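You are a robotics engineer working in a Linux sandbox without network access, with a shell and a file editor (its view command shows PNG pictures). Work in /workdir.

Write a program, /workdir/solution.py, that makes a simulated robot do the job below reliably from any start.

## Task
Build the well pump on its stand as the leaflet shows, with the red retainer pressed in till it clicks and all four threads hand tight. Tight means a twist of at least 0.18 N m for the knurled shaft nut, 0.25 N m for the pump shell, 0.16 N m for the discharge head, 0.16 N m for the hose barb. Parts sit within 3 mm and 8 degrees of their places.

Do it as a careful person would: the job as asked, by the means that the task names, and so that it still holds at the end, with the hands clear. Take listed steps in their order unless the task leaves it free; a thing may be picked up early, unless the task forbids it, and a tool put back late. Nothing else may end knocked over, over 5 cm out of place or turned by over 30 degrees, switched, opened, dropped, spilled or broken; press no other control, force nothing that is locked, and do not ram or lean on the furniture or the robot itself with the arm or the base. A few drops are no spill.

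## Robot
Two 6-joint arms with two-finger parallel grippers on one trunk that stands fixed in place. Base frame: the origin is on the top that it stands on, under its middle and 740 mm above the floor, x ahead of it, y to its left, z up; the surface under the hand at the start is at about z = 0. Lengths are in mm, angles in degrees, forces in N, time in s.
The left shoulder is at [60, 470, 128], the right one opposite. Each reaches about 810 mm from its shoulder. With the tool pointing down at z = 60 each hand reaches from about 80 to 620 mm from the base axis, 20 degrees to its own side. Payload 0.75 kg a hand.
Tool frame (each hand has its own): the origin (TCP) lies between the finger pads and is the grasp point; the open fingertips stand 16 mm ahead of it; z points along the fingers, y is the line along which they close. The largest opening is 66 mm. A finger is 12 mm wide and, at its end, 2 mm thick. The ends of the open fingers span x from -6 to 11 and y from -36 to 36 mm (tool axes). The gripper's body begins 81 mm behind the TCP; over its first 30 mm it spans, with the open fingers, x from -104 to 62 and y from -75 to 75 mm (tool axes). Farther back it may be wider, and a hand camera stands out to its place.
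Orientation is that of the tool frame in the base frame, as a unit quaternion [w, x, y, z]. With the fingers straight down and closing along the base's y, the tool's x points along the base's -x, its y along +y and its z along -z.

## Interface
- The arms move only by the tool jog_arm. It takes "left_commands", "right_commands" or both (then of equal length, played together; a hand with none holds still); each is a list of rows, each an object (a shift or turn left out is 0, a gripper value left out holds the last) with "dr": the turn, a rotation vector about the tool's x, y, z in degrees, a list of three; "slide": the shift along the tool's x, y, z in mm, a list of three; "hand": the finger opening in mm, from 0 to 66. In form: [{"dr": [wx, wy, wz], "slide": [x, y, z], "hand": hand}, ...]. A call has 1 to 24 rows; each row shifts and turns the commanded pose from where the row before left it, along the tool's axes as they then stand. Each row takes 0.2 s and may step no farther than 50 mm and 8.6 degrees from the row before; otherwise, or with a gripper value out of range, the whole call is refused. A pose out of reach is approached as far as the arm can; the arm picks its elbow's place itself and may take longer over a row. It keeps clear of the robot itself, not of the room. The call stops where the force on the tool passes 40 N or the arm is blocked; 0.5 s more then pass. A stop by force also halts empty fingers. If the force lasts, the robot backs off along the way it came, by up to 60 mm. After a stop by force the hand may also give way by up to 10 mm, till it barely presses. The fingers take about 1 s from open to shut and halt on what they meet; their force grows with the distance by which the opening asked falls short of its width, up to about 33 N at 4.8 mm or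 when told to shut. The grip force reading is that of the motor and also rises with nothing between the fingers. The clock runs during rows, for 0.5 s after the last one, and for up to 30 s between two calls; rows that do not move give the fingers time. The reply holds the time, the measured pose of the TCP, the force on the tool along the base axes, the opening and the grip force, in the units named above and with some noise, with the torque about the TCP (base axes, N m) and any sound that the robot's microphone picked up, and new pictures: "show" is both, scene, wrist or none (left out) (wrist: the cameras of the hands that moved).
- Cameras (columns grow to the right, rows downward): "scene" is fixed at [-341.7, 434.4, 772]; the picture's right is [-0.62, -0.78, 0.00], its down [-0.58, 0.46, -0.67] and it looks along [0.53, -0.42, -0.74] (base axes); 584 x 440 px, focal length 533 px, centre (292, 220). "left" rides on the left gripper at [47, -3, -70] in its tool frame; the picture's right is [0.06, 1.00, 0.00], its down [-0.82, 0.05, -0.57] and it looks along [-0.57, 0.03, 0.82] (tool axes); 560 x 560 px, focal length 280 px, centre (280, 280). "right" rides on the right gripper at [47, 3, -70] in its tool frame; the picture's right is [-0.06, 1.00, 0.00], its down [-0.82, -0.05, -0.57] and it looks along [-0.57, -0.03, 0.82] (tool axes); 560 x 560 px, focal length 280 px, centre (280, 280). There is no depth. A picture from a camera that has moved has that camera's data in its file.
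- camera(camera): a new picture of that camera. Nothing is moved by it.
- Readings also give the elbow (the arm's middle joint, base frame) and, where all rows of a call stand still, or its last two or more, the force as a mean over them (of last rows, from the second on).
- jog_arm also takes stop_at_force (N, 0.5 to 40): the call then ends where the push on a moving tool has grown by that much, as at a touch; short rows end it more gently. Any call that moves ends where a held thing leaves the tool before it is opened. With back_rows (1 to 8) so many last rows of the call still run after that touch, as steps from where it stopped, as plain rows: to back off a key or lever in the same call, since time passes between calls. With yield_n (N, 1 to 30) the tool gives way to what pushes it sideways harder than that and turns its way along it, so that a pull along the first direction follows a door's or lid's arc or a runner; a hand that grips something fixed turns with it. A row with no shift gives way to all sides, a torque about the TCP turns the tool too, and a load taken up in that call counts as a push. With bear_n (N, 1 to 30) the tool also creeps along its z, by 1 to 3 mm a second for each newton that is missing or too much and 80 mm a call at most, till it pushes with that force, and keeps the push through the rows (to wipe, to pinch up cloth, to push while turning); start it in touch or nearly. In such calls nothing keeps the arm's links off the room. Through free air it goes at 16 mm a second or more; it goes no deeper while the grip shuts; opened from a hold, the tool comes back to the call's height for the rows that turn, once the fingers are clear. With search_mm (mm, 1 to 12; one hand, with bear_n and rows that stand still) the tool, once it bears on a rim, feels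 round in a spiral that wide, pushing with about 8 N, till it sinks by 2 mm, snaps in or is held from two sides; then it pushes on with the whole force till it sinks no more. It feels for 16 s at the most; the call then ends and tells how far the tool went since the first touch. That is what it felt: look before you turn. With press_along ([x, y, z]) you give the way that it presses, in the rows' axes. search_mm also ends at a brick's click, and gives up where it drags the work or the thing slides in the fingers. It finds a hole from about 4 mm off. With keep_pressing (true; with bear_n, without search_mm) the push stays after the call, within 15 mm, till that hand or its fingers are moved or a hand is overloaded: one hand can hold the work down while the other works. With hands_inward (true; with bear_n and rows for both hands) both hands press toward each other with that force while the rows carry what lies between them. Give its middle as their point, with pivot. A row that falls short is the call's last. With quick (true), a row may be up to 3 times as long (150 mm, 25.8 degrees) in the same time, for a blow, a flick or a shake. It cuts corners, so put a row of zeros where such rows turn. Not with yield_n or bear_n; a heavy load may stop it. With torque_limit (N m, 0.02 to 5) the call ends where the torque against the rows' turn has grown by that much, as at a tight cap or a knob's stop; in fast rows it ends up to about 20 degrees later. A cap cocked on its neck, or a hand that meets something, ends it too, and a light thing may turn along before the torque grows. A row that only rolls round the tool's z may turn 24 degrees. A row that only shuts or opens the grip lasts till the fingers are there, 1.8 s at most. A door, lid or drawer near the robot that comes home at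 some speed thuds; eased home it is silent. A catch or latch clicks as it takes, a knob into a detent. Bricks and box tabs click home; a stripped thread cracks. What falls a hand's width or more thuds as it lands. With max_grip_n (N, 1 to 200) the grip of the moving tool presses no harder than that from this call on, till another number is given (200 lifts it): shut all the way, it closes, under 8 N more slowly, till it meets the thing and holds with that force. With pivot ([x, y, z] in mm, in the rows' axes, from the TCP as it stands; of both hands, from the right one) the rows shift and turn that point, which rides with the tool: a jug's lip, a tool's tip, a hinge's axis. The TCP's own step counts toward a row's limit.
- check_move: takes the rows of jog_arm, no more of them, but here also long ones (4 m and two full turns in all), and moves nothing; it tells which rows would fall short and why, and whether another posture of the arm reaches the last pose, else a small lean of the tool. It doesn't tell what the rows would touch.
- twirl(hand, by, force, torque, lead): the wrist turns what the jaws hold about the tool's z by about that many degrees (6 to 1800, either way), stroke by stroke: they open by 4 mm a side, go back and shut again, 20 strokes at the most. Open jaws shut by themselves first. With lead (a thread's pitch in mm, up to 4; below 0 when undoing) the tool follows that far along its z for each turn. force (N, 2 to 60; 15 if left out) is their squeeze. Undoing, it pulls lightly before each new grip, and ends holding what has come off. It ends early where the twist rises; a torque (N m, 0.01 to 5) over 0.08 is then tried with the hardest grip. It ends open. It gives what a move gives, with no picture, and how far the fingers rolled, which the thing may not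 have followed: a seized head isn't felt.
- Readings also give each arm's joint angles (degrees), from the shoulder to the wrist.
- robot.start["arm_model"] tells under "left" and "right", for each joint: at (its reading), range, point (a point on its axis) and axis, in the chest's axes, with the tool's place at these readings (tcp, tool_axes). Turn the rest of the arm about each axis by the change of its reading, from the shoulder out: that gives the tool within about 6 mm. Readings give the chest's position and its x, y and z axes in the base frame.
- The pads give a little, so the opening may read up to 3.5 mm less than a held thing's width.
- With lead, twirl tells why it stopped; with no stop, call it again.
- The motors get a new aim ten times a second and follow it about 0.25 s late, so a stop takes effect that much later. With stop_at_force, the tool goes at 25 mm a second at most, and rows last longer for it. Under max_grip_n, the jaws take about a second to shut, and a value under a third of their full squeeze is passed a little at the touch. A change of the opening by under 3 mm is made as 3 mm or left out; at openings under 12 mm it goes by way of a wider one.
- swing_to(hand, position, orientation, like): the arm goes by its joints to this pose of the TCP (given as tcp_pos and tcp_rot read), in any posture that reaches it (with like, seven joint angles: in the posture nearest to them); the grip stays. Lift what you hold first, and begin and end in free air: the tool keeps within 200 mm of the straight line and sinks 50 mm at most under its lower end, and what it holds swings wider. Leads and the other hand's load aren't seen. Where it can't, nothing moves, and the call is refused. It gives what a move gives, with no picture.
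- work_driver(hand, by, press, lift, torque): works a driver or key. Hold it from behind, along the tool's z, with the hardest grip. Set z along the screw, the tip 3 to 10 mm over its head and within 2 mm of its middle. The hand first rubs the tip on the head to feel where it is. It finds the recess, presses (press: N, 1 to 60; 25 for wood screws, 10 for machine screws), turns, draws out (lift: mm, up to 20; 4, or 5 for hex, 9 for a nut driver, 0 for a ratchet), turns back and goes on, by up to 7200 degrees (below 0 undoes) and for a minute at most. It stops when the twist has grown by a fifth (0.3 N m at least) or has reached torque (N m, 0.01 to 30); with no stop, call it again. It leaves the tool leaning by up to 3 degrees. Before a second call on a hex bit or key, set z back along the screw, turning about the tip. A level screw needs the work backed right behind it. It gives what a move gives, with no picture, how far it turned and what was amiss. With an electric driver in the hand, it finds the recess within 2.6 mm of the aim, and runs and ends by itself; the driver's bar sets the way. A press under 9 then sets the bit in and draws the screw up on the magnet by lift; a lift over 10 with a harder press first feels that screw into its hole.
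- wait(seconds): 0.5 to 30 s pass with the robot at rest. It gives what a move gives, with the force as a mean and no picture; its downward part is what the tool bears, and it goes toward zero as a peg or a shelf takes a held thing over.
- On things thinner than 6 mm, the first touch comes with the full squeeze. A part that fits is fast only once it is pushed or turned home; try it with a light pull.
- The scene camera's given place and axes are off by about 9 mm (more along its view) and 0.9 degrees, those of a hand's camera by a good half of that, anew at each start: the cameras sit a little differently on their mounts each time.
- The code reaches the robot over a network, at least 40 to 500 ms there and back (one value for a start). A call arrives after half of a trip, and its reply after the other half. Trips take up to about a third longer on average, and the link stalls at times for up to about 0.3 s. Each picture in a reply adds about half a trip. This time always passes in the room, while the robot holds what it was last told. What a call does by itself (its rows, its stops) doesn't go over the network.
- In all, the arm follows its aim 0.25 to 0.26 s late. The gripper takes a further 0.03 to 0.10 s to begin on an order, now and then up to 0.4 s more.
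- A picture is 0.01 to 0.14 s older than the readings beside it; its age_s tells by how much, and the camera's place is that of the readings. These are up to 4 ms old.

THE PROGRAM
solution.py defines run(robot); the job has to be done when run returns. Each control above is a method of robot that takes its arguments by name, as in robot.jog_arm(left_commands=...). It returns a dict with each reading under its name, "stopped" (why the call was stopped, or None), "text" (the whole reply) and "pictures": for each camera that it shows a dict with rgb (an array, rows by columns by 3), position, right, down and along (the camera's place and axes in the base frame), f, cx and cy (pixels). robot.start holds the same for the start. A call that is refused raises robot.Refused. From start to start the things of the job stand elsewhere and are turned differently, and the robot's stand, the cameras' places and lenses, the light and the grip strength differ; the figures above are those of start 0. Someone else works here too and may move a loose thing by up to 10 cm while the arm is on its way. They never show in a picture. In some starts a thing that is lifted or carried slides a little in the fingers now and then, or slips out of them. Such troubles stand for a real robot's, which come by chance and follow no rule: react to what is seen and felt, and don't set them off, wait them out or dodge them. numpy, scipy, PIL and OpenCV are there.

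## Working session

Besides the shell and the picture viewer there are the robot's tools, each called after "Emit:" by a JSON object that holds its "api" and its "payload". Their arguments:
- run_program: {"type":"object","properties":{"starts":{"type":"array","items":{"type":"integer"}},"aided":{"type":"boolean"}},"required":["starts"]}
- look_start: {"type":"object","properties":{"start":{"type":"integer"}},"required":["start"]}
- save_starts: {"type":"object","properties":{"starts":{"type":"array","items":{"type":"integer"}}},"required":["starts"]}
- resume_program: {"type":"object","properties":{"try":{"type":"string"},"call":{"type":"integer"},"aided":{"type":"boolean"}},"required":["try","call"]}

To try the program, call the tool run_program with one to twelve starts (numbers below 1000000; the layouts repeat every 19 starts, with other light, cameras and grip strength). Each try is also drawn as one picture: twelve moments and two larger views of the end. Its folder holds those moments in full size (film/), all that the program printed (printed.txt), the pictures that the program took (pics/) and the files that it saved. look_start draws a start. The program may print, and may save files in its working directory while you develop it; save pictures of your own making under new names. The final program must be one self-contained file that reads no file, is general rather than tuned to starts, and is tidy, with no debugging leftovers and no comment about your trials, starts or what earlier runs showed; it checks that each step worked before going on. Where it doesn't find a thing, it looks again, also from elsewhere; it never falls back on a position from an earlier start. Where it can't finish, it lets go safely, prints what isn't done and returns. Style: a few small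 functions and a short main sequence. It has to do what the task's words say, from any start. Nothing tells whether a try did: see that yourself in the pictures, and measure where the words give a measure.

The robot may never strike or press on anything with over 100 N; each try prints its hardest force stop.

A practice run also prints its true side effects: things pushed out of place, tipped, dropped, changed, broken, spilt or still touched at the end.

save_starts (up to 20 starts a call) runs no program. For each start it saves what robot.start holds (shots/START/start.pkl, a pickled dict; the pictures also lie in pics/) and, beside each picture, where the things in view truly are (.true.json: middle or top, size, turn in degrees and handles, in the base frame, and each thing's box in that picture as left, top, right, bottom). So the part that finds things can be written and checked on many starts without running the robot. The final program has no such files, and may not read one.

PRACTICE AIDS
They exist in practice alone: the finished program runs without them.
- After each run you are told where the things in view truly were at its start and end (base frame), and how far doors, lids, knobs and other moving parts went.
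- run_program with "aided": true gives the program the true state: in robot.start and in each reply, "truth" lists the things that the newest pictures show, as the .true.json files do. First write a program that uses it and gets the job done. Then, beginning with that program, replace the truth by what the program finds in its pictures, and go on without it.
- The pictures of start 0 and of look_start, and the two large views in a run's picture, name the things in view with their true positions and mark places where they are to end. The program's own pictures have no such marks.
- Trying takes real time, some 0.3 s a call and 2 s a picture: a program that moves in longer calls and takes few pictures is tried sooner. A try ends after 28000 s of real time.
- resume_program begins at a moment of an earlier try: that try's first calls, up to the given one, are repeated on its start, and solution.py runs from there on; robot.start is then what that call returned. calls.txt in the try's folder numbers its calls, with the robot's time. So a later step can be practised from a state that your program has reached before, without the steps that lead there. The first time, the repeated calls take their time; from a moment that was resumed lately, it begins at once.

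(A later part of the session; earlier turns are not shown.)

```bash
cd /workdir && wc -l src/* && python st.py 039
```

```text
   85 src/a_head.py
  198 src/b_arm.py
  190 src/c_view.py
   85 src/d_calib.py
   97 src/e_parts.py
  134 src/f_find.py
   78 src/g_plan.py
  216 src/h_bench.py
  192 src/i_hand.py
  269 src/j_build.py
   68 src/z_dev.py
 1612 total
039_start26 | twist {'s12': '0.52/16', 's13': '0.77/16', 's14': '0.38/6', 's17': '0.59/5'} | slide [12, 10, 14, 9, 1] | stand 0.39 s14@601 look 0.55 s17@651 load 0.54 s8@279 released 0.52 s6@250
     snap
039_start27 | twist {'s12': '0.55/13', 's13': '0.81/14', 's14': '0.37/15', 's17': '0.97/15'} | slide [19, 12, 13, 11, 15] | look 0.51 s0@25 load 0.41 s0@67 stand 0.31 s0@62 released 0.51 s6@357
     s0@59 C23.18; s0@62 T:stand is not where it was; s0@65 set; s0@98 set; s0@116 set; s13@586 C155.53; s13@596 C156.55; s13@607 C156.67; s13@618 C154.63; snap
039_start28 | twist {'s12': '0.60/8', 's13': '0.60/6', 's14': '0.55/14', 's17': '0.71/16'} | slide [9, 16, 12, 11, 1] | look 0.49 s3@134 load 0.37 s8@282 stand 0.36 s2@132 released 0.46 s5@225
     s3@161 CUT; snap
039_start29 | twist {'s12': '0.42/11', 's13': '0.69/3', 's14': '0.83/9', 's17': '0.74/2'} | slide [6, 11, 10, 11, 2] | look 0.10 s1@209 load 0.39 s0@72 stand 0.43 s0@206 released 0.56 s6@409
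     s0@53 C46.32; s0@62 C20.60; s0@69 C22.01; s0@79 C26.08; s0@89 C21.95; s0@96 C24.90; s0@106 C23.77; s0@118 C24.45; s0@128 C25.07; s0@138 C21.76; s0@142 T:inlet screen does not go on; s0@146 set; s1@209 T:impeller is not where it was; s6@397 C101.76; snap
039_start31 | twist {'s12': '0.42/16', 's13': '0.83/9', 's14': '0.73/10', 's17': '0.35/16'} | slide [15, 8, 9, 9, 2] | stand 0.39 s0@56 look 0.10 s8@266 load 0.51 s8@284 released 0.48 s8@301
     s8@266 T:diffuser is not where it was; s9@324 C153.09; s9@333 C153.01; s12@394 C183.42; s12@409 CUT; s12@409 T:left arm was held up; s13@503 set; s13@527 C155.65; s13@537 C155.70; snap
039_start32 | twist {'s12': '0.51/16', 's13': '0.82/15', 's14': '1.14/15', 's17': '0.38/6'} | slide [8, 16, 12, 16, 1] | look 0.49 s0@25 load 0.42 s13@563 stand 0.41 s2@125 released 0.47 s13@571
     s12@374 C185.36; s13@469 C155.53; s13@477 C155.23; s13@484 C156.65; s13@495 C154.79; s13@506 C154.76; s13@516 C156.31; s13@526 C157.03; s13@536 C156.92; s13@544 C155.09; s13@555 C156.52; s13@558 T:pump shell does not go on; s13@562 set; s13@599 C155.26; snap
```

```bash
cd /workdir && cat src/a_head.py src/b_arm.py
```

```text
"""Builds the well pump on its stand.

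Each arm first calibrates itself from its own pictures. Every part is then found and measured by fitting its
outline to the hand camera's pictures, picked, measured again in the fingers, and brought onto the pump's axis.
Lengths are in mm, angles in degrees; a pose is a 4 x 4 matrix in the base frame.
"""
from collections import Counter
from contextlib import suppress
from functools import cache

import cv2
import numpy as np
from scipy.spatial.transform import Rotation

X, Y, Z = np.eye(3)
CHANCE = np.random.default_rng(0)


class Trouble(Exception):
    """A step did not work."""


# ---------------------------------------------------------------- poses

def turn(vector):
    """The pose that turns by a rotation vector."""
    T = np.eye(4)
    T[:3, :3] = cv2.Rodrigues(np.radians(np.asarray(vector, float)))[0]
    return T


def shift(vector):
    T = np.eye(4)
    T[:3, 3] = vector
    return T


def pose(position, axes):
    T = shift(position)
    T[:3, :3] = Rotation.from_matrix(axes).as_matrix()
    return T


def inverse(T):
    return np.linalg.inv(T)


def apply(T, points):
    return np.asarray(points, float) @ T[:3, :3].T + T[:3, 3]


def turn_of(T):
    return Rotation.from_matrix(T[:3, :3]).as_rotvec(degrees=True)


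def gap(A, B):
    """The shift and the turn, along the base axes, that lead from pose A to pose B."""
    return np.r_[B[:3, 3] - A[:3, 3], turn_of(B @ inverse(A))]


def nudged(T, step):
    """T shifted and turned about its own origin, along the base axes."""
    return shift(T[:3, 3] + step[:3]) @ turn(step[3:]) @ shift(-T[:3, 3]) @ T


def tool(position, yaw, pitch=0.0):
    """The tool pointing down, its camera facing the way of yaw, the fingers swung that way by pitch."""
    return shift(position) @ turn(Z * yaw) @ turn(Y * (180 - pitch))


def wrap(angle, period=360.0):
    return (angle + period / 2) % period - period / 2


def length(vector):
    return np.linalg.norm(vector, axis=-1)


def tilt_of(T):
    return np.degrees(np.arccos(np.clip(T[2, 2], -1, 1)))


def yaw_of(vector):
    return np.degrees(np.arctan2(vector[1], vector[0]))


# ---------------------------------------------------------------- arms

STIFFNESS = np.array([1.15, 3.3, 3.4, 1.15, 1.75, 0.3])   # N m per degree
PADS = np.array([3, 0, 11.0])   # where the fingers hold a thing, tool frame
FULL_OPEN = 66.0
STILL = {'slide': [0, 0, 0]}


class Arm:
    """One arm. Its true joint angles are the read ones plus offsets that calibrate() finds."""

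    def __init__(self, robot, side):
        self.robot, self.side = robot, side
        self.sign = 1 if side == 'left' else -1
        model = robot.start['arm_model'][side]
        points = np.array(model['point'] + [model['tcp']]) + robot.start['chest position'][2] * Z
        self.shoulder = points[1]
        self.links = length(np.diff(points[[1, 3, 5, 7]], axis=0))
        self.offsets, self.mount_error = np.zeros(6), np.eye(4)
        self.lag, self.push = np.zeros((2, 6))  # the command's lead for friction and for pressing
        self.load = None    # the part in the fingers, its pose in the tool frame
        self.heard = ''
        self.read(robot.start)
        self.command = self.angles - self.sag(self.angles)

    def chain(self, angles):
        """The poses of the elbow, the wrist and the tool."""
        upper, fore, hand = (shift(Z * link) for link in self.links)
        elbow = shift(self.shoulder) @ turn(Z * angles[0]) @ turn(Y * angles[1]) @ upper
        wrist = elbow @ turn(Y * angles[2]) @ fore
        return elbow, wrist, wrist @ turn(Z * angles[3]) @ turn(Y * angles[4]) @ turn(Z * angles[5]) @ hand

    def forward(self, angles):
        return self.chain(angles)[2]

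    def solve(self, T):
        """The joint angles for a tool pose, elbow up; beyond reach the arm is stretched."""
        upper, fore, hand = self.links
        wrist = T[:3, 3] - hand * T[:3, 2] - self.shoulder
        span = min(length(wrist), upper + fore - 0.01)
        bend = np.arccos((span ** 2 - upper ** 2 - fore ** 2) / (2 * upper * fore))
        lean = np.arctan2(length(wrist[:2]), wrist[2]) - np.arctan2(fore * np.sin(bend), upper + fore * np.cos(bend))
        arm = np.r_[yaw_of(wrist), np.degrees([lean, bend])]
        R = (turn(Z * arm[0]) @ turn(Y * (arm[1] + arm[2]))).T @ T
        return np.r_[arm, yaw_of(R[:, 2]), tilt_of(R), yaw_of([-R[2, 0], R[2, 1]])]

    @staticmethod
    def sag(angles):
        """How far the shoulder and the elbow give way under the arm's weight."""
        upper, fore = np.sin(np.radians([angles[1], angles[1] + angles[2]]))
        return np.array([0, 0.75 * upper + 0.55 * fore, 0.65 * fore, 0, 0, 0])

    def stiction(self, angles):
        """How far each joint trails its command; the shoulder the more, the more it bears."""
        return np.array([0.25, 0.15 + 0.55 * abs(self.sag(angles)[1]), 0.46, 0.16, 0.16, 0.3])

    def read(self, reply):
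        w, x, y, z = reply[self.side + '_tcp_rot']
        read = pose(reply[self.side + '_tcp_pos'], Rotation.from_quat([x, y, z, w]).as_matrix())
        self.angles = self.solve(read)
        self.width = reply[self.side + '_width']
        self.reply = reply

    @property
    def posture(self):
        return self.angles + self.offsets

    @property
    def pose(self):
        return self.forward(self.posture)

    def give(self, angles):
        """For each newton that the fingers press down with: how far each joint gives way, and how far they do."""
        heights = [apply(self.forward(angles + step), PADS)[2] for step in np.vstack([np.zeros(6), 0.1 * np.eye(6)])]
        drop = (heights[0] - np.array(heights[1:])) / 0.1
        joints = np.degrees(drop) / 1000 / STIFFNESS
        return joints, joints @ drop

    def rows(self, path, force=0.0):
        """The rows for a path of true joint angles, each joint led ahead by what it trails and gives way."""
        rows, last = [], self.posture
        for angles in path:
            moving = abs(angles - last) > 0.04
            self.lag = np.where(moving, self.stiction(angles) * np.sign(angles - last), self.lag)
            last = np.where(moving, angles, last)
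            aim = np.where(moving, angles - self.offsets - self.sag(angles) + self.lag, self.command - self.push)
            self.push = force * self.give(angles)[0] if force else np.zeros(6)
            rows += self.rows_to(aim + self.push)
        return rows

    def rows_to(self, command):
        """The row that leads the command to these angles, or several where one would be too long."""
        move = inverse(self.forward(self.command)) @ self.forward(command)
        if length(move[:3, 3]) > 49 or length(turn_of(move)) > 8.4:
            return self.rows_to((self.command + command) / 2) + self.rows_to(command)
        self.command = command
        return [{'slide': move[:3, 3].tolist(), 'dr': turn_of(move).tolist()}]

    def jog(self, rows, look=False, **options):
        """Plays rows. Returns False if they were cut short."""
        for first in range(0, len(rows), 24):
            show = 'wrist' if look and first + 24 >= len(rows) else 'none'
            reply = self.robot.jog_arm(**{self.side + '_commands': rows[first:first + 24]}, show=show, **options)
            self.read(reply)
            self.heard += str(reply.get('heard') or '')
            if reply.get('heard'): dbg('SOUND', reply['heard'])  #DBG
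            if reply['stopped'] or 'out of reach' in reply['text']:
                dbg('CUT', self.side, [l for l in reply['text'].split('\n') if 'stopped' in l or 'reach' in l])  #DBG
                self.command, (self.lag, self.push) = self.angles, np.zeros((2, 6))
                if self.load and 'left the tool' in (reply['stopped'] or ''):
                    raise Trouble('the %s slipped out of the fingers' % self.load.kind.name)
                return False
        return True

    def line(self, *poses, step=30.0):
        """Joint angles along straight lines through the poses."""
        path = []
        for start, end in zip((self.pose,) + poses, poses):
            way = gap(start, end)
            count = int(np.ceil(max(length(way[:3]) / step, length(way[3:]) / 6, 0.01)))
            path += [self.solve(nudged(start, way * (k + 1) / count)) for k in range(count)]
        return path

    def sweep(self, end, start=None, fine=1):
        """Joint angles on the direct way to other joint angles."""
        start = self.posture if start is None else start
        probes = [self.forward(angles) for angles in np.linspace(start, end, 9)]
        steps = np.array([gap(a, b) for a, b in zip(probes, probes[1:])])
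        count = int(np.ceil(8 * fine * max(length(steps[:, :3]).max() / 38, length(steps[:, 3:]).max() / 7, 0.01)))
        return list(np.linspace(start, end, count + 1)[1:])

    def follow(self, path, hand=None, look=False):
        """Moves through free air, and learns from where the joints come to rest how far they are off their command."""
        before, rows = self.angles, self.rows(path) + [STILL] * (1 + look)
        if hand is not None:
            rows[0] = dict(rows[0], hand=float(hand))
        if not self.jog(rows, look):
            raise Trouble('the %s arm was held up' % self.side)
        moved = self.angles - before
        slid = (moved * np.sign(self.lag) > 0.15) | (abs(moved) > 2)
        self.command = np.where(slid, self.angles - self.sag(self.angles) + self.lag, self.command)

    def go(self, *poses, step=30.0, **options):
        self.follow(self.line(*poses, step=step), **options)

    def feel(self, T, force=0.0, step=3.0, **options):
        """Moves slowly to a pose while the fingers may touch something, or press down on it with a force."""
        return self.jog(self.rows(self.line(T, step=step), force) + [STILL] * 2, **options)

    def trim(self, T, point=(0, 0, 0), tolerance=(1, 1, 4), tries=4):
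        """Brings a point of the tool to where it is at T. Small steps are left to the wrist, which sticks least."""
        def miss(angles):
            there = self.forward(angles)
            return np.r_[(apply(T, point) - apply(there, point)) / tolerance, gap(there, T)[3:] * 0.3]

        for _ in range(tries):
            angles = self.posture
            dbg('trim', miss(angles)[:3] * tolerance, gap(self.pose, T)[3:])  #DBG
            if length(miss(angles)[:3]) < 1:
                return
            J = np.array([miss(angles) - miss(angles + d) for d in np.eye(6)[3:]]).T
            angles[3:] += np.linalg.lstsq(J, miss(angles), rcond=None)[0]
            self.follow([angles if length(miss(angles)) < 0.8 else self.solve(T)])

    def settle(self, force=0.0):
        """Lets the arm rest where it is, pressing down with this force and no more."""
        self.lag, self.push = np.zeros(6), force * self.give(self.angles)[0]
        steps = np.linspace(self.command, self.angles - self.sag(self.angles) + self.push, 4)[1:]
        self.jog([row for command in steps for row in self.rows_to(command)] + [STILL])

    def roll(self, angle, sink=0.0, **options):
        """Turns the last joint alone, while the tool goes ahead by sink. Returns False if that was cut short."""
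        count = int(abs(angle) / 23.5) + 1
        self.command = self.solve(self.forward(self.command) @ shift(Z * sink) @ turn(Z * angle))
        return self.jog([{'dr': [0, 0, angle / count], 'slide': [0, 0, sink / count]}] * count + [STILL] * 2, **options)

    def grip(self, opening, force=200):
        self.jog([{'hand': float(opening)}, STILL], max_grip_n=force)

    @property
    def twist(self):
        """The torque with which the tool turns clockwise, seen from above."""
        return self.reply[self.side + '_ft_torque'][2]

    @property
    def clicked(self):
        """Whether a catch was heard to take, and not to come out again."""
        return max(self.heard.rfind('snap'), self.heard.rfind('click')) > self.heard.rfind('pop')

    def shot(self):
        """The joint angles, the opening and the hand camera's picture of this moment."""
        if self.side not in self.reply.get('pictures', {}):
            self.reply = dict(self.reply, pictures=self.robot.camera(camera=self.side)['pictures'])
        return self.angles, self.width, self.reply['pictures'][self.side]

    def look(self):
        return View(self, *self.shot())
```

```bash
cd /workdir && cat src/c_view.py src/d_calib.py src/e_parts.py
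```

```text
# ---------------------------------------------------------------- seeing

FAINT = 0.03    # the change of log colour per pixel at an edge that just counts


def camera_of(picture):
    return pose(picture['position'], np.array([picture['right'], picture['down'], picture['along']]).T)


def finger_corners(width, side):
    """The corners of one finger in the tool frame."""
    return np.array([[3 + along * (5 + 0.3 * back), side * (width / 2 + 0.08 * back + out * 0.2 * back), 15.5 - back]
                     for back in (0, 72) for along in (-1, 1) for out in (0, 1)])


class View:
    """A hand camera's picture with the camera's true pose."""

    def __init__(self, arm, angles, width, picture):
        self.tool = arm.forward(angles + arm.offsets)
        self.camera = self.tool @ arm.mount_error @ inverse(arm.forward(angles)) @ camera_of(picture)
        self.eye, self.f = self.camera[:3, 3], picture['f']
        self.centre = np.array([picture['cx'], picture['cy']]) - 0.5
        self.rgb = picture['rgb']  #DBG
        red, green, blue = np.log(cv2.GaussianBlur(picture['rgb'].astype(np.float32), (0, 0), 0.7) + 40).transpose(2, 0, 1)
        self.colour = np.dstack([(red + green + blue) / 3, 2 * (red - green), 2 * (green - blue)])
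        right, down = (cv2.Sobel(self.colour, -1, *order, ksize=1, scale=0.5) for order in ((1, 0), (0, 1)))
        doubled = np.dstack([(right ** 2 - down ** 2).sum(2), 2 * (right * down).sum(2)])
        strength = np.sqrt(length(doubled))[..., None] + 1e-6
        self.edges = doubled / strength     # as long as the edge is strong, at twice the angle of its normal
        self.soft_edges = cv2.GaussianBlur(self.edges / (strength + FAINT), (0, 0), 1.2)
        self.clear = np.pad(np.ones(np.subtract(red.shape, 8), np.float32), 4)
        for side in (-1, 1):
            self.cover(apply(self.tool, finger_corners(width, side)))

    def cover(self, points):
        """Leaves out what lies behind a thing with these corners."""
        hull = cv2.convexHull(self.project(points).round().astype(np.int32))
        cv2.fillConvexPoly(self.clear, hull, 0)
        cv2.polylines(self.clear, [hull], True, 0, 7)

    def project(self, points):
        local = (points - self.eye) @ self.camera[:3, :3]
        return local[..., :2] / np.maximum(local[..., 2:], 1) * self.f + self.centre


def sample(image, pixels, kind=cv2.INTER_LINEAR):
    flat = np.clip(pixels, -9, 9999).astype(np.float32).reshape(-1, pixels.shape[-2], 2)
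    return cv2.remap(image, flat, None, kind).reshape(pixels.shape[:-1] + image.shape[2:])


def edge_across(edges, normals):
    """How strongly the picture changes along the normals, and not across them."""
    x, y = normals[..., 0], normals[..., 1]
    return edges[..., 0] * (x * x - y * y) + edges[..., 1] * (2 * x * y)


def circle(radius, height, count):
    angles = np.arange(count) * 2 * np.pi / count
    return np.c_[radius * np.cos(angles), radius * np.sin(angles), np.full(count, height)]


def segments(starts, ends, count):
    """Points on straight edges, each with its edge's direction."""
    ways = np.asarray(ends, float) - starts
    shares = (np.arange(count) + 1)[:, None, None] / (count + 1)
    return np.c_[(starts + shares * ways).reshape(-1, 3), np.tile(ways / length(ways)[:, None], (count, 1))]


def polygon(corners, count):
    return segments(corners, np.roll(corners, -1, axis=0), count)


class Wire:
    """A shape of nothing but edges."""

    def __init__(self, marks):
        self.marks = marks

    def outline(self, eye):
        return self.marks[:, :3], self.marks[:, 3:]


class Shape:
    """A solid of revolution about z, from closed profiles of (radius, height), with straight edges if it has any.

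    Cores hide what lies behind them, but show no edges of their own.
    """

    def __init__(self, profiles, edges=np.zeros((0, 6)), cores=()):
        self.profiles = [np.array(profile, float) for profile in profiles]
        corners = np.vstack(self.profiles)
        self.radius, self.height = corners.max(0)
        self.solid = np.zeros((int(4 * self.height) + 160, 4 * 52), np.uint8)
        for profile in self.profiles + [np.array(core) for core in cores]:
            cv2.fillPoly(self.solid, [(4 * profile + (0, 4)).round().astype(np.int32)], 1)
        levels = np.linspace(corners[:, 1].min() + 0.5, self.height - 0.5, int(self.height / 7) + 3)
        self.hull = np.vstack([circle(self.solid[int(4 * z) + 4].nonzero()[0].max(initial=0) / 4, z, 14) for z in levels])
        self.solid = cv2.erode(self.solid, np.ones((3, 3), np.uint8))
        rings = np.vstack([circle(r, z, int(14 + 1.6 * r)) for r, z in np.unique(corners, axis=0) if r > 0])
        self.marks = np.vstack([np.c_[rings, np.cross(Z, rings) / length(rings[:, :2])[:, None]], edges])
        self.walls = np.array([(a[0], z) for profile in self.profiles for a, b in zip(profile, profile[1:])
                               if a[0] == b[0] > 0 and b[1] > a[1] for z in np.arange(a[1] + 1.5, b[1] - 1, 2)])

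    def outline(self, eye):
        """The points of the edges and the contour that an eye at this place sees, with their directions."""
        radius, height = self.walls.T
        half = np.arccos(np.minimum(radius / (length(eye[:2]) + 1e-9), 1))
        contour = [np.c_[radius * np.cos(a), radius * np.sin(a), height, np.tile(Z, (len(a), 1))][half > 0.1]
                   for a in (np.arctan2(eye[1], eye[0]) + half, np.arctan2(eye[1], eye[0]) - half)]
        marks = np.vstack([self.marks] + contour)
        sight = (eye - marks[:, :3]) / length(eye - marks[:, :3])[:, None]
        probes = marks[:, None, :3] + sight[:, None] * np.geomspace(1, 2 * self.radius + self.height, 100)[:, None]
        hidden = sample(self.solid, 4 * np.stack([length(probes[..., :2]), probes[..., 2] + 1], -1)).any(1)
        return marks[~hidden, :3], marks[~hidden, 3:]


def sightings(shape, T, views):
    """For each view that shows the shape at T: its edge points from T's origin, and their normals in the picture."""
    for view in views:
        points, directions = shape.outline(apply(inverse(T), view.eye))
        points, directions = points @ T[:3, :3].T, directions @ T[:3, :3].T
        pixels = view.project(points + T[:3, 3])
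        along = view.project(points + T[:3, 3] + 0.1 * directions) - pixels
        seen = sample(view.clear, pixels[None])[0] > 0.9
        if seen.sum() > 12:
            yield view, points[seen], (along[:, ::-1] * (1, -1) / (length(along)[:, None] + 1e-9))[seen]


def own_axes(T):
    return np.kron(np.eye(2), T[:3, :3])


def search(shape, T, views, spread, rounds=5, count=400):
    """The pose, within spread of T along and about its own axes, at which the shape's edges fit the pictures best."""
    for stage in range(rounds):
        seen = list(sightings(shape, T, views))
        if not seen:
            break
        middle = np.vstack([points for _, points, _ in seen]).mean(0)
        steps = (CHANCE.uniform(-1, 1, (count // (1 + stage), 6)) * spread * 0.55 ** stage) @ own_axes(T).T
        steps[0] = 0
        turns = Rotation.from_rotvec(steps[:, 3:], degrees=True).as_matrix()
        steps[:, :3] += middle - turns @ middle
        score = 0
        for view, points, normals in seen:
            some = slice(0, None, 1 + len(points) // 90)
            pixels = view.project(points[some] @ turns.transpose(0, 2, 1) + (T[:3, 3] + steps[:, :3])[:, None])
            score += edge_across(sample(view.soft_edges, pixels), normals[some]).sum(1) * some.step
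        T = nudged(T, steps[score.argmax()])
    return T


def refine(shape, T, views, spread):
    """Draws the shape's edges onto the nearest ones of the pictures; spread tells how far T may be off.

    Returns the pose and the share of the edges that were found.
    """
    start, support = T, 0.0
    for reach in (3.0, 2.0, 1.5, 1.2, 1.0):
        offsets = np.linspace(-2, 2, 21) * reach
        normal = own_axes(start) * np.maximum(spread, 1e-3) ** -2.0 @ own_axes(start).T
        pull, found = -normal @ gap(start, T), []
        for view, points, normals in sightings(shape, T, views):
            pixels = view.project(points + T[:3, 3])
            probes = pixels[:, None] + offsets[:, None] * normals[:, None]
            edge = edge_across(sample(view.edges, probes, cv2.INTER_CUBIC), normals[:, None])
            peaks = np.pad((edge[:, 1:-1] >= edge[:, :-2]) & (edge[:, 1:-1] > edge[:, 2:]), ((0, 0), (1, 1)))
            rank = peaks * np.tanh(edge / FAINT) / (1 + (offsets / reach) ** 2) ** 2
            best = np.clip(rank.argmax(1), 1, 19)
            low, top, high = (edge[np.arange(len(best)), best + k] for k in (-1, 0, 1))
            miss = offsets[best] + 0.1 * reach * np.clip((high - low) / np.maximum(2 * top - low - high, 1e-6), -1, 1)
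            weight = np.maximum(rank.max(1), 0) / (2 * reach) ** 2
            moves = np.concatenate([np.broadcast_to(np.eye(3)[:, None], (3, len(points), 3)),
                                    np.cross(np.eye(3)[:, None], points) * np.pi / 180])
            J = ((view.project(points + T[:3, 3] + 0.01 * moves) - pixels) * normals).sum(-1).T * 100
            normal, pull = normal + J.T @ (J * weight[:, None]), pull + J.T @ (weight * miss)
            found.append(rank.max(1))
        if found:
            T, support = nudged(T, np.linalg.solve(normal, pull)), np.concatenate(found).mean()
    return T, support


def measure(shape, T, views, play, lean):
    """Fits a round shape that is most likely close to T, but may be off by as much as play and lean."""
    close = refine(shape, search(shape, T, views, [3, 3, 2, 3, 3, 0]), views, [1.5, 1.5, 1, 2, 2, 0])
    wide = search(shape, T, views, [play, play, play, lean, lean, 0], rounds=6, count=4000)
    wide = refine(shape, wide, views, [2, 2, 2, 4, 4, 0])
    return wide if wide[1] > close[1] + 0.04 else close

# ---------------------------------------------------------------- calibration

def feature_matches(pictures):
    """Points seen twice: the two pictures' numbers and the two lines of sight in the camera's axes."""
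    sift = cv2.SIFT_create(1500, contrastThreshold=0.02, enable_precise_upscale=True)
    found, matches = [], []
    for i, picture in enumerate(pictures):
        points, looks = sift.detectAndCompute(cv2.cvtColor(picture['rgb'], cv2.COLOR_RGB2GRAY), None)
        pixels = np.array([p.pt for p in points]) + 0.5 - (picture['cx'], picture['cy'])
        rays = np.c_[pixels / picture['f'], np.ones(len(points))]
        for j, (other_rays, other_looks) in enumerate(found):
            for best, second in cv2.BFMatcher().knnMatch(looks, other_looks, k=2):
                a, b = rays[best.queryIdx], other_rays[best.trainIdx]
                if best.distance < 0.7 * second.distance and length(a - b) > 0.015:
                    matches.append([i, j, *a, *b])
        found.append((rays, looks))
    matches = np.array(matches)
    return matches[:, 0].astype(int), matches[:, 1].astype(int), matches[:, 2:5], matches[:, 5:]


def camera_shift(arm, shots):
    """How far the camera sits from its given place, by where it sees the open fingers."""
    angles, width, picture = shots[0]
    backdrop = np.percentile([shot[2]['rgb'] for shot in shots], 75, axis=0)
    view = View(arm, angles, width, dict(picture, rgb=backdrop))
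    view.clear[:] = 1
    fingers = Wire(np.vstack([segments(c[[0, 0, 2]], [c[2], 0.6 * c[0] + 0.4 * c[4], 0.8 * c[2] + 0.1 * (c[6] + c[7])], 15)
                              for c in (finger_corners(FULL_OPEN, side) for side in (-1, 1))]))
    T = search(fingers, view.tool, [view], [20, 20, 20, 0, 0, 0], rounds=6, count=20000)
    T, support = refine(fingers, T, [view], [5, 5, 5, 0, 0, 0])
    dbg('fingers', support)  #DBG
    return (inverse(T) @ view.tool @ arm.mount_error)[:3, 3]


def calibrate(arm, shots, matches):
    """Finds the joint offsets and the camera's true mount under which matched lines of sight meet."""
    first, second, rays_a, rays_b = matches
    mounts = [inverse(arm.forward(angles)) @ camera_of(picture) for angles, _, picture in shots]

    def misses(values):
        error = nudged(np.eye(4), values[6:])
        cameras = np.array([arm.forward(angles + values[:6]) @ error @ mount
                            for (angles, _, _), mount in zip(shots, mounts)])
        a = np.einsum('nij,nj->ni', cameras[first, :3, :3], rays_a)
        b = np.einsum('nij,nj->ni', cameras[second, :3, :3], rays_b)
        base = cameras[first, :3, 3] - cameras[second, :3, 3]
        line_a = np.einsum('nji,nj->ni', cameras[first, :3, :2], np.cross(base, b))
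        line_b = np.einsum('nji,nj->ni', cameras[second, :3, :2], np.cross(base, a))
        return shots[0][2]['f'] * (np.cross(base, b) * a).sum(1) / np.hypot(length(line_a), length(line_b) + 1e-6)

    likely = np.r_[np.zeros(6), camera_shift(arm, shots), np.zeros(3)]
    spread = np.array([0.01, 0.4, 0.4, 2, 2, 2, 0.3, 0.3, 0.3, 0.5, 0.5, 0.5])
    pairs = first * len(shots) + second
    share = np.minimum(1, 40 / np.bincount(pairs)[pairs])
    values = likely.copy()
    for scale in np.geomspace(12, 0.7, 25):
        miss = misses(values)
        J = np.array([(misses(values + d) - miss) * 1e3 for d in np.eye(12) * 1e-3]).T
        weight = share / (2 * scale * (1 + (miss / scale) ** 2)) ** 2
        normal = J.T @ (J * weight[:, None]) + np.diag(spread ** -2.0)
        values -= np.linalg.solve(normal, J.T @ (weight * miss) + (values - likely) / spread ** 2)
    arm.offsets, arm.mount_error = values[:6], nudged(np.eye(4), values[6:])
    dbg('calib', arm.side, values, len(miss), (abs(miss) < 1).sum(), np.median(abs(miss)[abs(miss) < 2]))  #DBG
    return (abs(miss) < 1).sum() > 150


def find_heading(arm, shots):
    """Finds the offset of the first joint, which only the trunk's foot can tell."""
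    views = best_views([View(arm, *shot) for shot in shots], 40 * Z)
    T, support = refine(TRUNK, search(TRUNK, np.eye(4), views, [25, 3, 2, 0, 0, 0], count=1500), views, [2, 2, 2, 0, 0, 0])
    dbg('trunk', T[:3, 3], support)  #DBG
    arm.offsets[0] += yaw_of(-arm.shoulder) - yaw_of(T[:3, 3] - arm.shoulder)
    return support > 0.3


def triangulated(views, matches):
    """The places of the matched points."""
    first, second, *rays = matches
    cameras = np.array([view.camera for view in views])
    a, b = (np.einsum('nij,nj->ni', cameras[k, :3, :3], ray / length(ray)[:, None]) for k, ray in zip(matches, rays))
    base, across = cameras[second, :3, 3] - cameras[first, :3, 3], np.cross(a, b)
    depth = (np.cross(base, b) * across).sum(1) / length(across) ** 2
    met = (abs((base * across).sum(1)) < 1.5 * length(across)) & (length(across) > 0.1) & (depth > 0)
    return (cameras[first, :3, 3] + depth[:, None] * a)[met]


# ---------------------------------------------------------------- the parts and the leaflet

def tube(bore, radius, top, foot=0):
    return [(bore, foot), (radius, foot), (radius, top), (bore, top)]


def hexagon(flats, height):
    return circle(flats / 3 ** 0.5, height, 6)


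class Kind:
    """A kind of part: its shape, how it looks from above, and where it is gripped.

    top is a ring on its upper side (inner radius, outer radius, height), colour that ring's against the table's;
    waist is the diameter and the height at which the fingers take it; side is the side on which it is laid out.
    """

    def __init__(self, name, side, profiles, top, colour, waist):
        self.name, self.side, self.shape = name, side, Shape(profiles)
        self.top, self.colour, self.waist = top, colour, waist


SCREEN = Kind('inlet screen', 'right', [tube(25.5, 28, 26)],
              top=(24, 29, 26), colour=(0.25, -0.22, -0.35), waist=(56, 18))
IMPELLER = Kind('impeller', 'left', [tube(12.9, 20.1, 8.1), tube(6.2, 9.5, 20, 2)],
                top=(12, 20, 8), colour=(0.3, -0.2, -0.23), waist=(19, 15.5))
DIFFUSER = Kind('diffuser', 'left', [[(21.8, 0), (24.5, 0), (24.5, 20.1), (21.4, 20.1), (21.4, 22.6), (10, 22.6),
                                      (10, 18), (21.8, 18)]],
                top=(8, 24, 22), colour=(-0.43, -0.24, -0.41), waist=(49, 10))
SLEEVE = Kind('bearing sleeve', 'left', [[(4.3, 0), (9.4, 0), (9.4, 12), (5.1, 12), (4.3, 11.2)]],
              top=(0, 9, 12), colour=(-0.5, -0.22, -0.39), waist=(19, 8))
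NUT = Kind('shaft nut', 'left', [[(4.1, 0), (14.1, 0), (14.1, 12), (4.9, 12), (4.1, 11.2)]],
           top=(4, 14, 12), colour=(0.1, 0.0, 0.5), waist=(27, 7))
SHELL = Kind('pump shell', 'right', [tube(25.5, 28, 156)],
             top=(24, 29, 156), colour=(0.35, -0.27, -0.39), waist=(56, 130))
HEAD = Kind('discharge head', 'right', [[(9, 0), (25, 0), (25, 10.6), (28.2, 10.6), (28.2, 27.6), (26, 30.4), (20, 30.4),
                                         (20, 41.5), (15.8, 41.5), (15.8, 22.5), (9, 22.5)]],
            top=(9, 28, 30), colour=(-0.25, -0.52, -0.85), waist=(56, 20))
POPPET = Kind('valve poppet', 'right', [[(0, 0), (6.8, 0), (6.8, 9.9), (14, 9.9), (14, 12.8), (6, 12.8), (6, 41.6),
                                         (0, 41.6)]],
              top=(0, 14, 13), colour=(0.3, -0.23, -0.33), waist=(12, 36))
RETAINER = Kind('retainer', 'right', [[(8, 0), (14.3, 0), (15.8, 2), (15.8, 6), (18.5, 6), (18.5, 14), (6.5, 14),
                                       (6.5, 2)]],
                top=(6, 18, 14), colour=(0.0, 0.85, -0.3), waist=(37, 12))
BARB = Kind('hose barb', 'right', [[(20, 0), (25.3, 0), (25.3, 24), (23.4, 26.2), (11.4, 26.2), (11.4, 58), (8.7, 58),
                                    (8.7, 22), (20, 22)]],
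            top=(9, 25, 26), colour=(-0.2, 0.16, 0.58), waist=(50, 14))
STAND = Kind('stand', None, [[(0, 10), (28.5, 10), (28.5, 18), (24.5, 18), (24.5, 57), (21.7, 57), (21.7, 60), (0, 60)],
                             tube(0, 4, 186, 158)],
             top=(30, 62, 10), colour=(-0.17, -0.8, -0.44), waist=None)
PLAINEST_FIRST = [HEAD, RETAINER, BARB, POPPET, SHELL, SCREEN, DIFFUSER, IMPELLER, NUT, SLEEVE]
PLATE = np.array([[60, 60, 10], [-60, 60, 10], [-60, -60, 10], [60, -60, 10]])
TRUNK = Shape([[(0, 0), (50.3, 0), (50.3, 46.5), (46, 51.5), (0, 51.5)]], cores=[tube(0, 38, 51.5, 40)])


class Step:
    """A step of the leaflet. Heights are those of the part's foot over the table.

    seat: where it ends. rest: where it is let go, if that is higher. drop: how much higher still it may be let go.
    gates: where it meets something that it has little play on. tight: below this it takes a firm push.
    thread: the pitch of its thread and the twist that makes it tight.
    """

    def __init__(self, kind, seat, gates, rest=None, drop=0, tight=0, thread=None):
        self.kind, self.seat, self.gates, self.drop, self.tight, self.thread = kind, seat, gates, drop, tight, thread
        self.rest = rest or seat
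        self.symmetry = 60 if kind is IMPELLER else 10


LEAFLET = [
    Step(SCREEN, 18, [186, 57], drop=25),
    *(step for rise in range(0, 100, 20) for step in (Step(IMPELLER, 60 + rise, [184, 156], tight=153),
                                                      Step(DIFFUSER, 57 + rise, [168, 62 + rise]))),
    Step(SLEEVE, 160, [186]),
    Step(NUT, 172, [186], rest=179, thread=(1.25, 0.18)),
    Step(SHELL, 44, [157], rest=50, thread=(2, 0.25)),
    Step(HEAD, 190, [200], rest=196, thread=(2, 0.16)),
    Step(POPPET, 204, [223]),
    Step(RETAINER, 226, [244], rest=228.5),
    Step(BARB, 220, [240], rest=226, thread=(2, 0.16))]


class Part:
    def __init__(self, kind, pose):
        self.kind, self.pose = kind, pose

    def hull(self):
        return apply(self.pose, self.kind.shape.hull)


def pump_shape(steps):
    """The stand with these steps done. Its x axis points at the label and at a corner of the shaft."""
    profiles = [profile + (0, step.seat) for step in steps for profile in step.kind.shape.profiles]
    edges = np.vstack([polygon(PLATE, 40), segments(hexagon(11.8, 60), hexagon(11.8, 153), 25)])
    return Shape(STAND.shape.profiles + profiles, edges, cores=[tube(0, 5.9, 158, 58)])
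```

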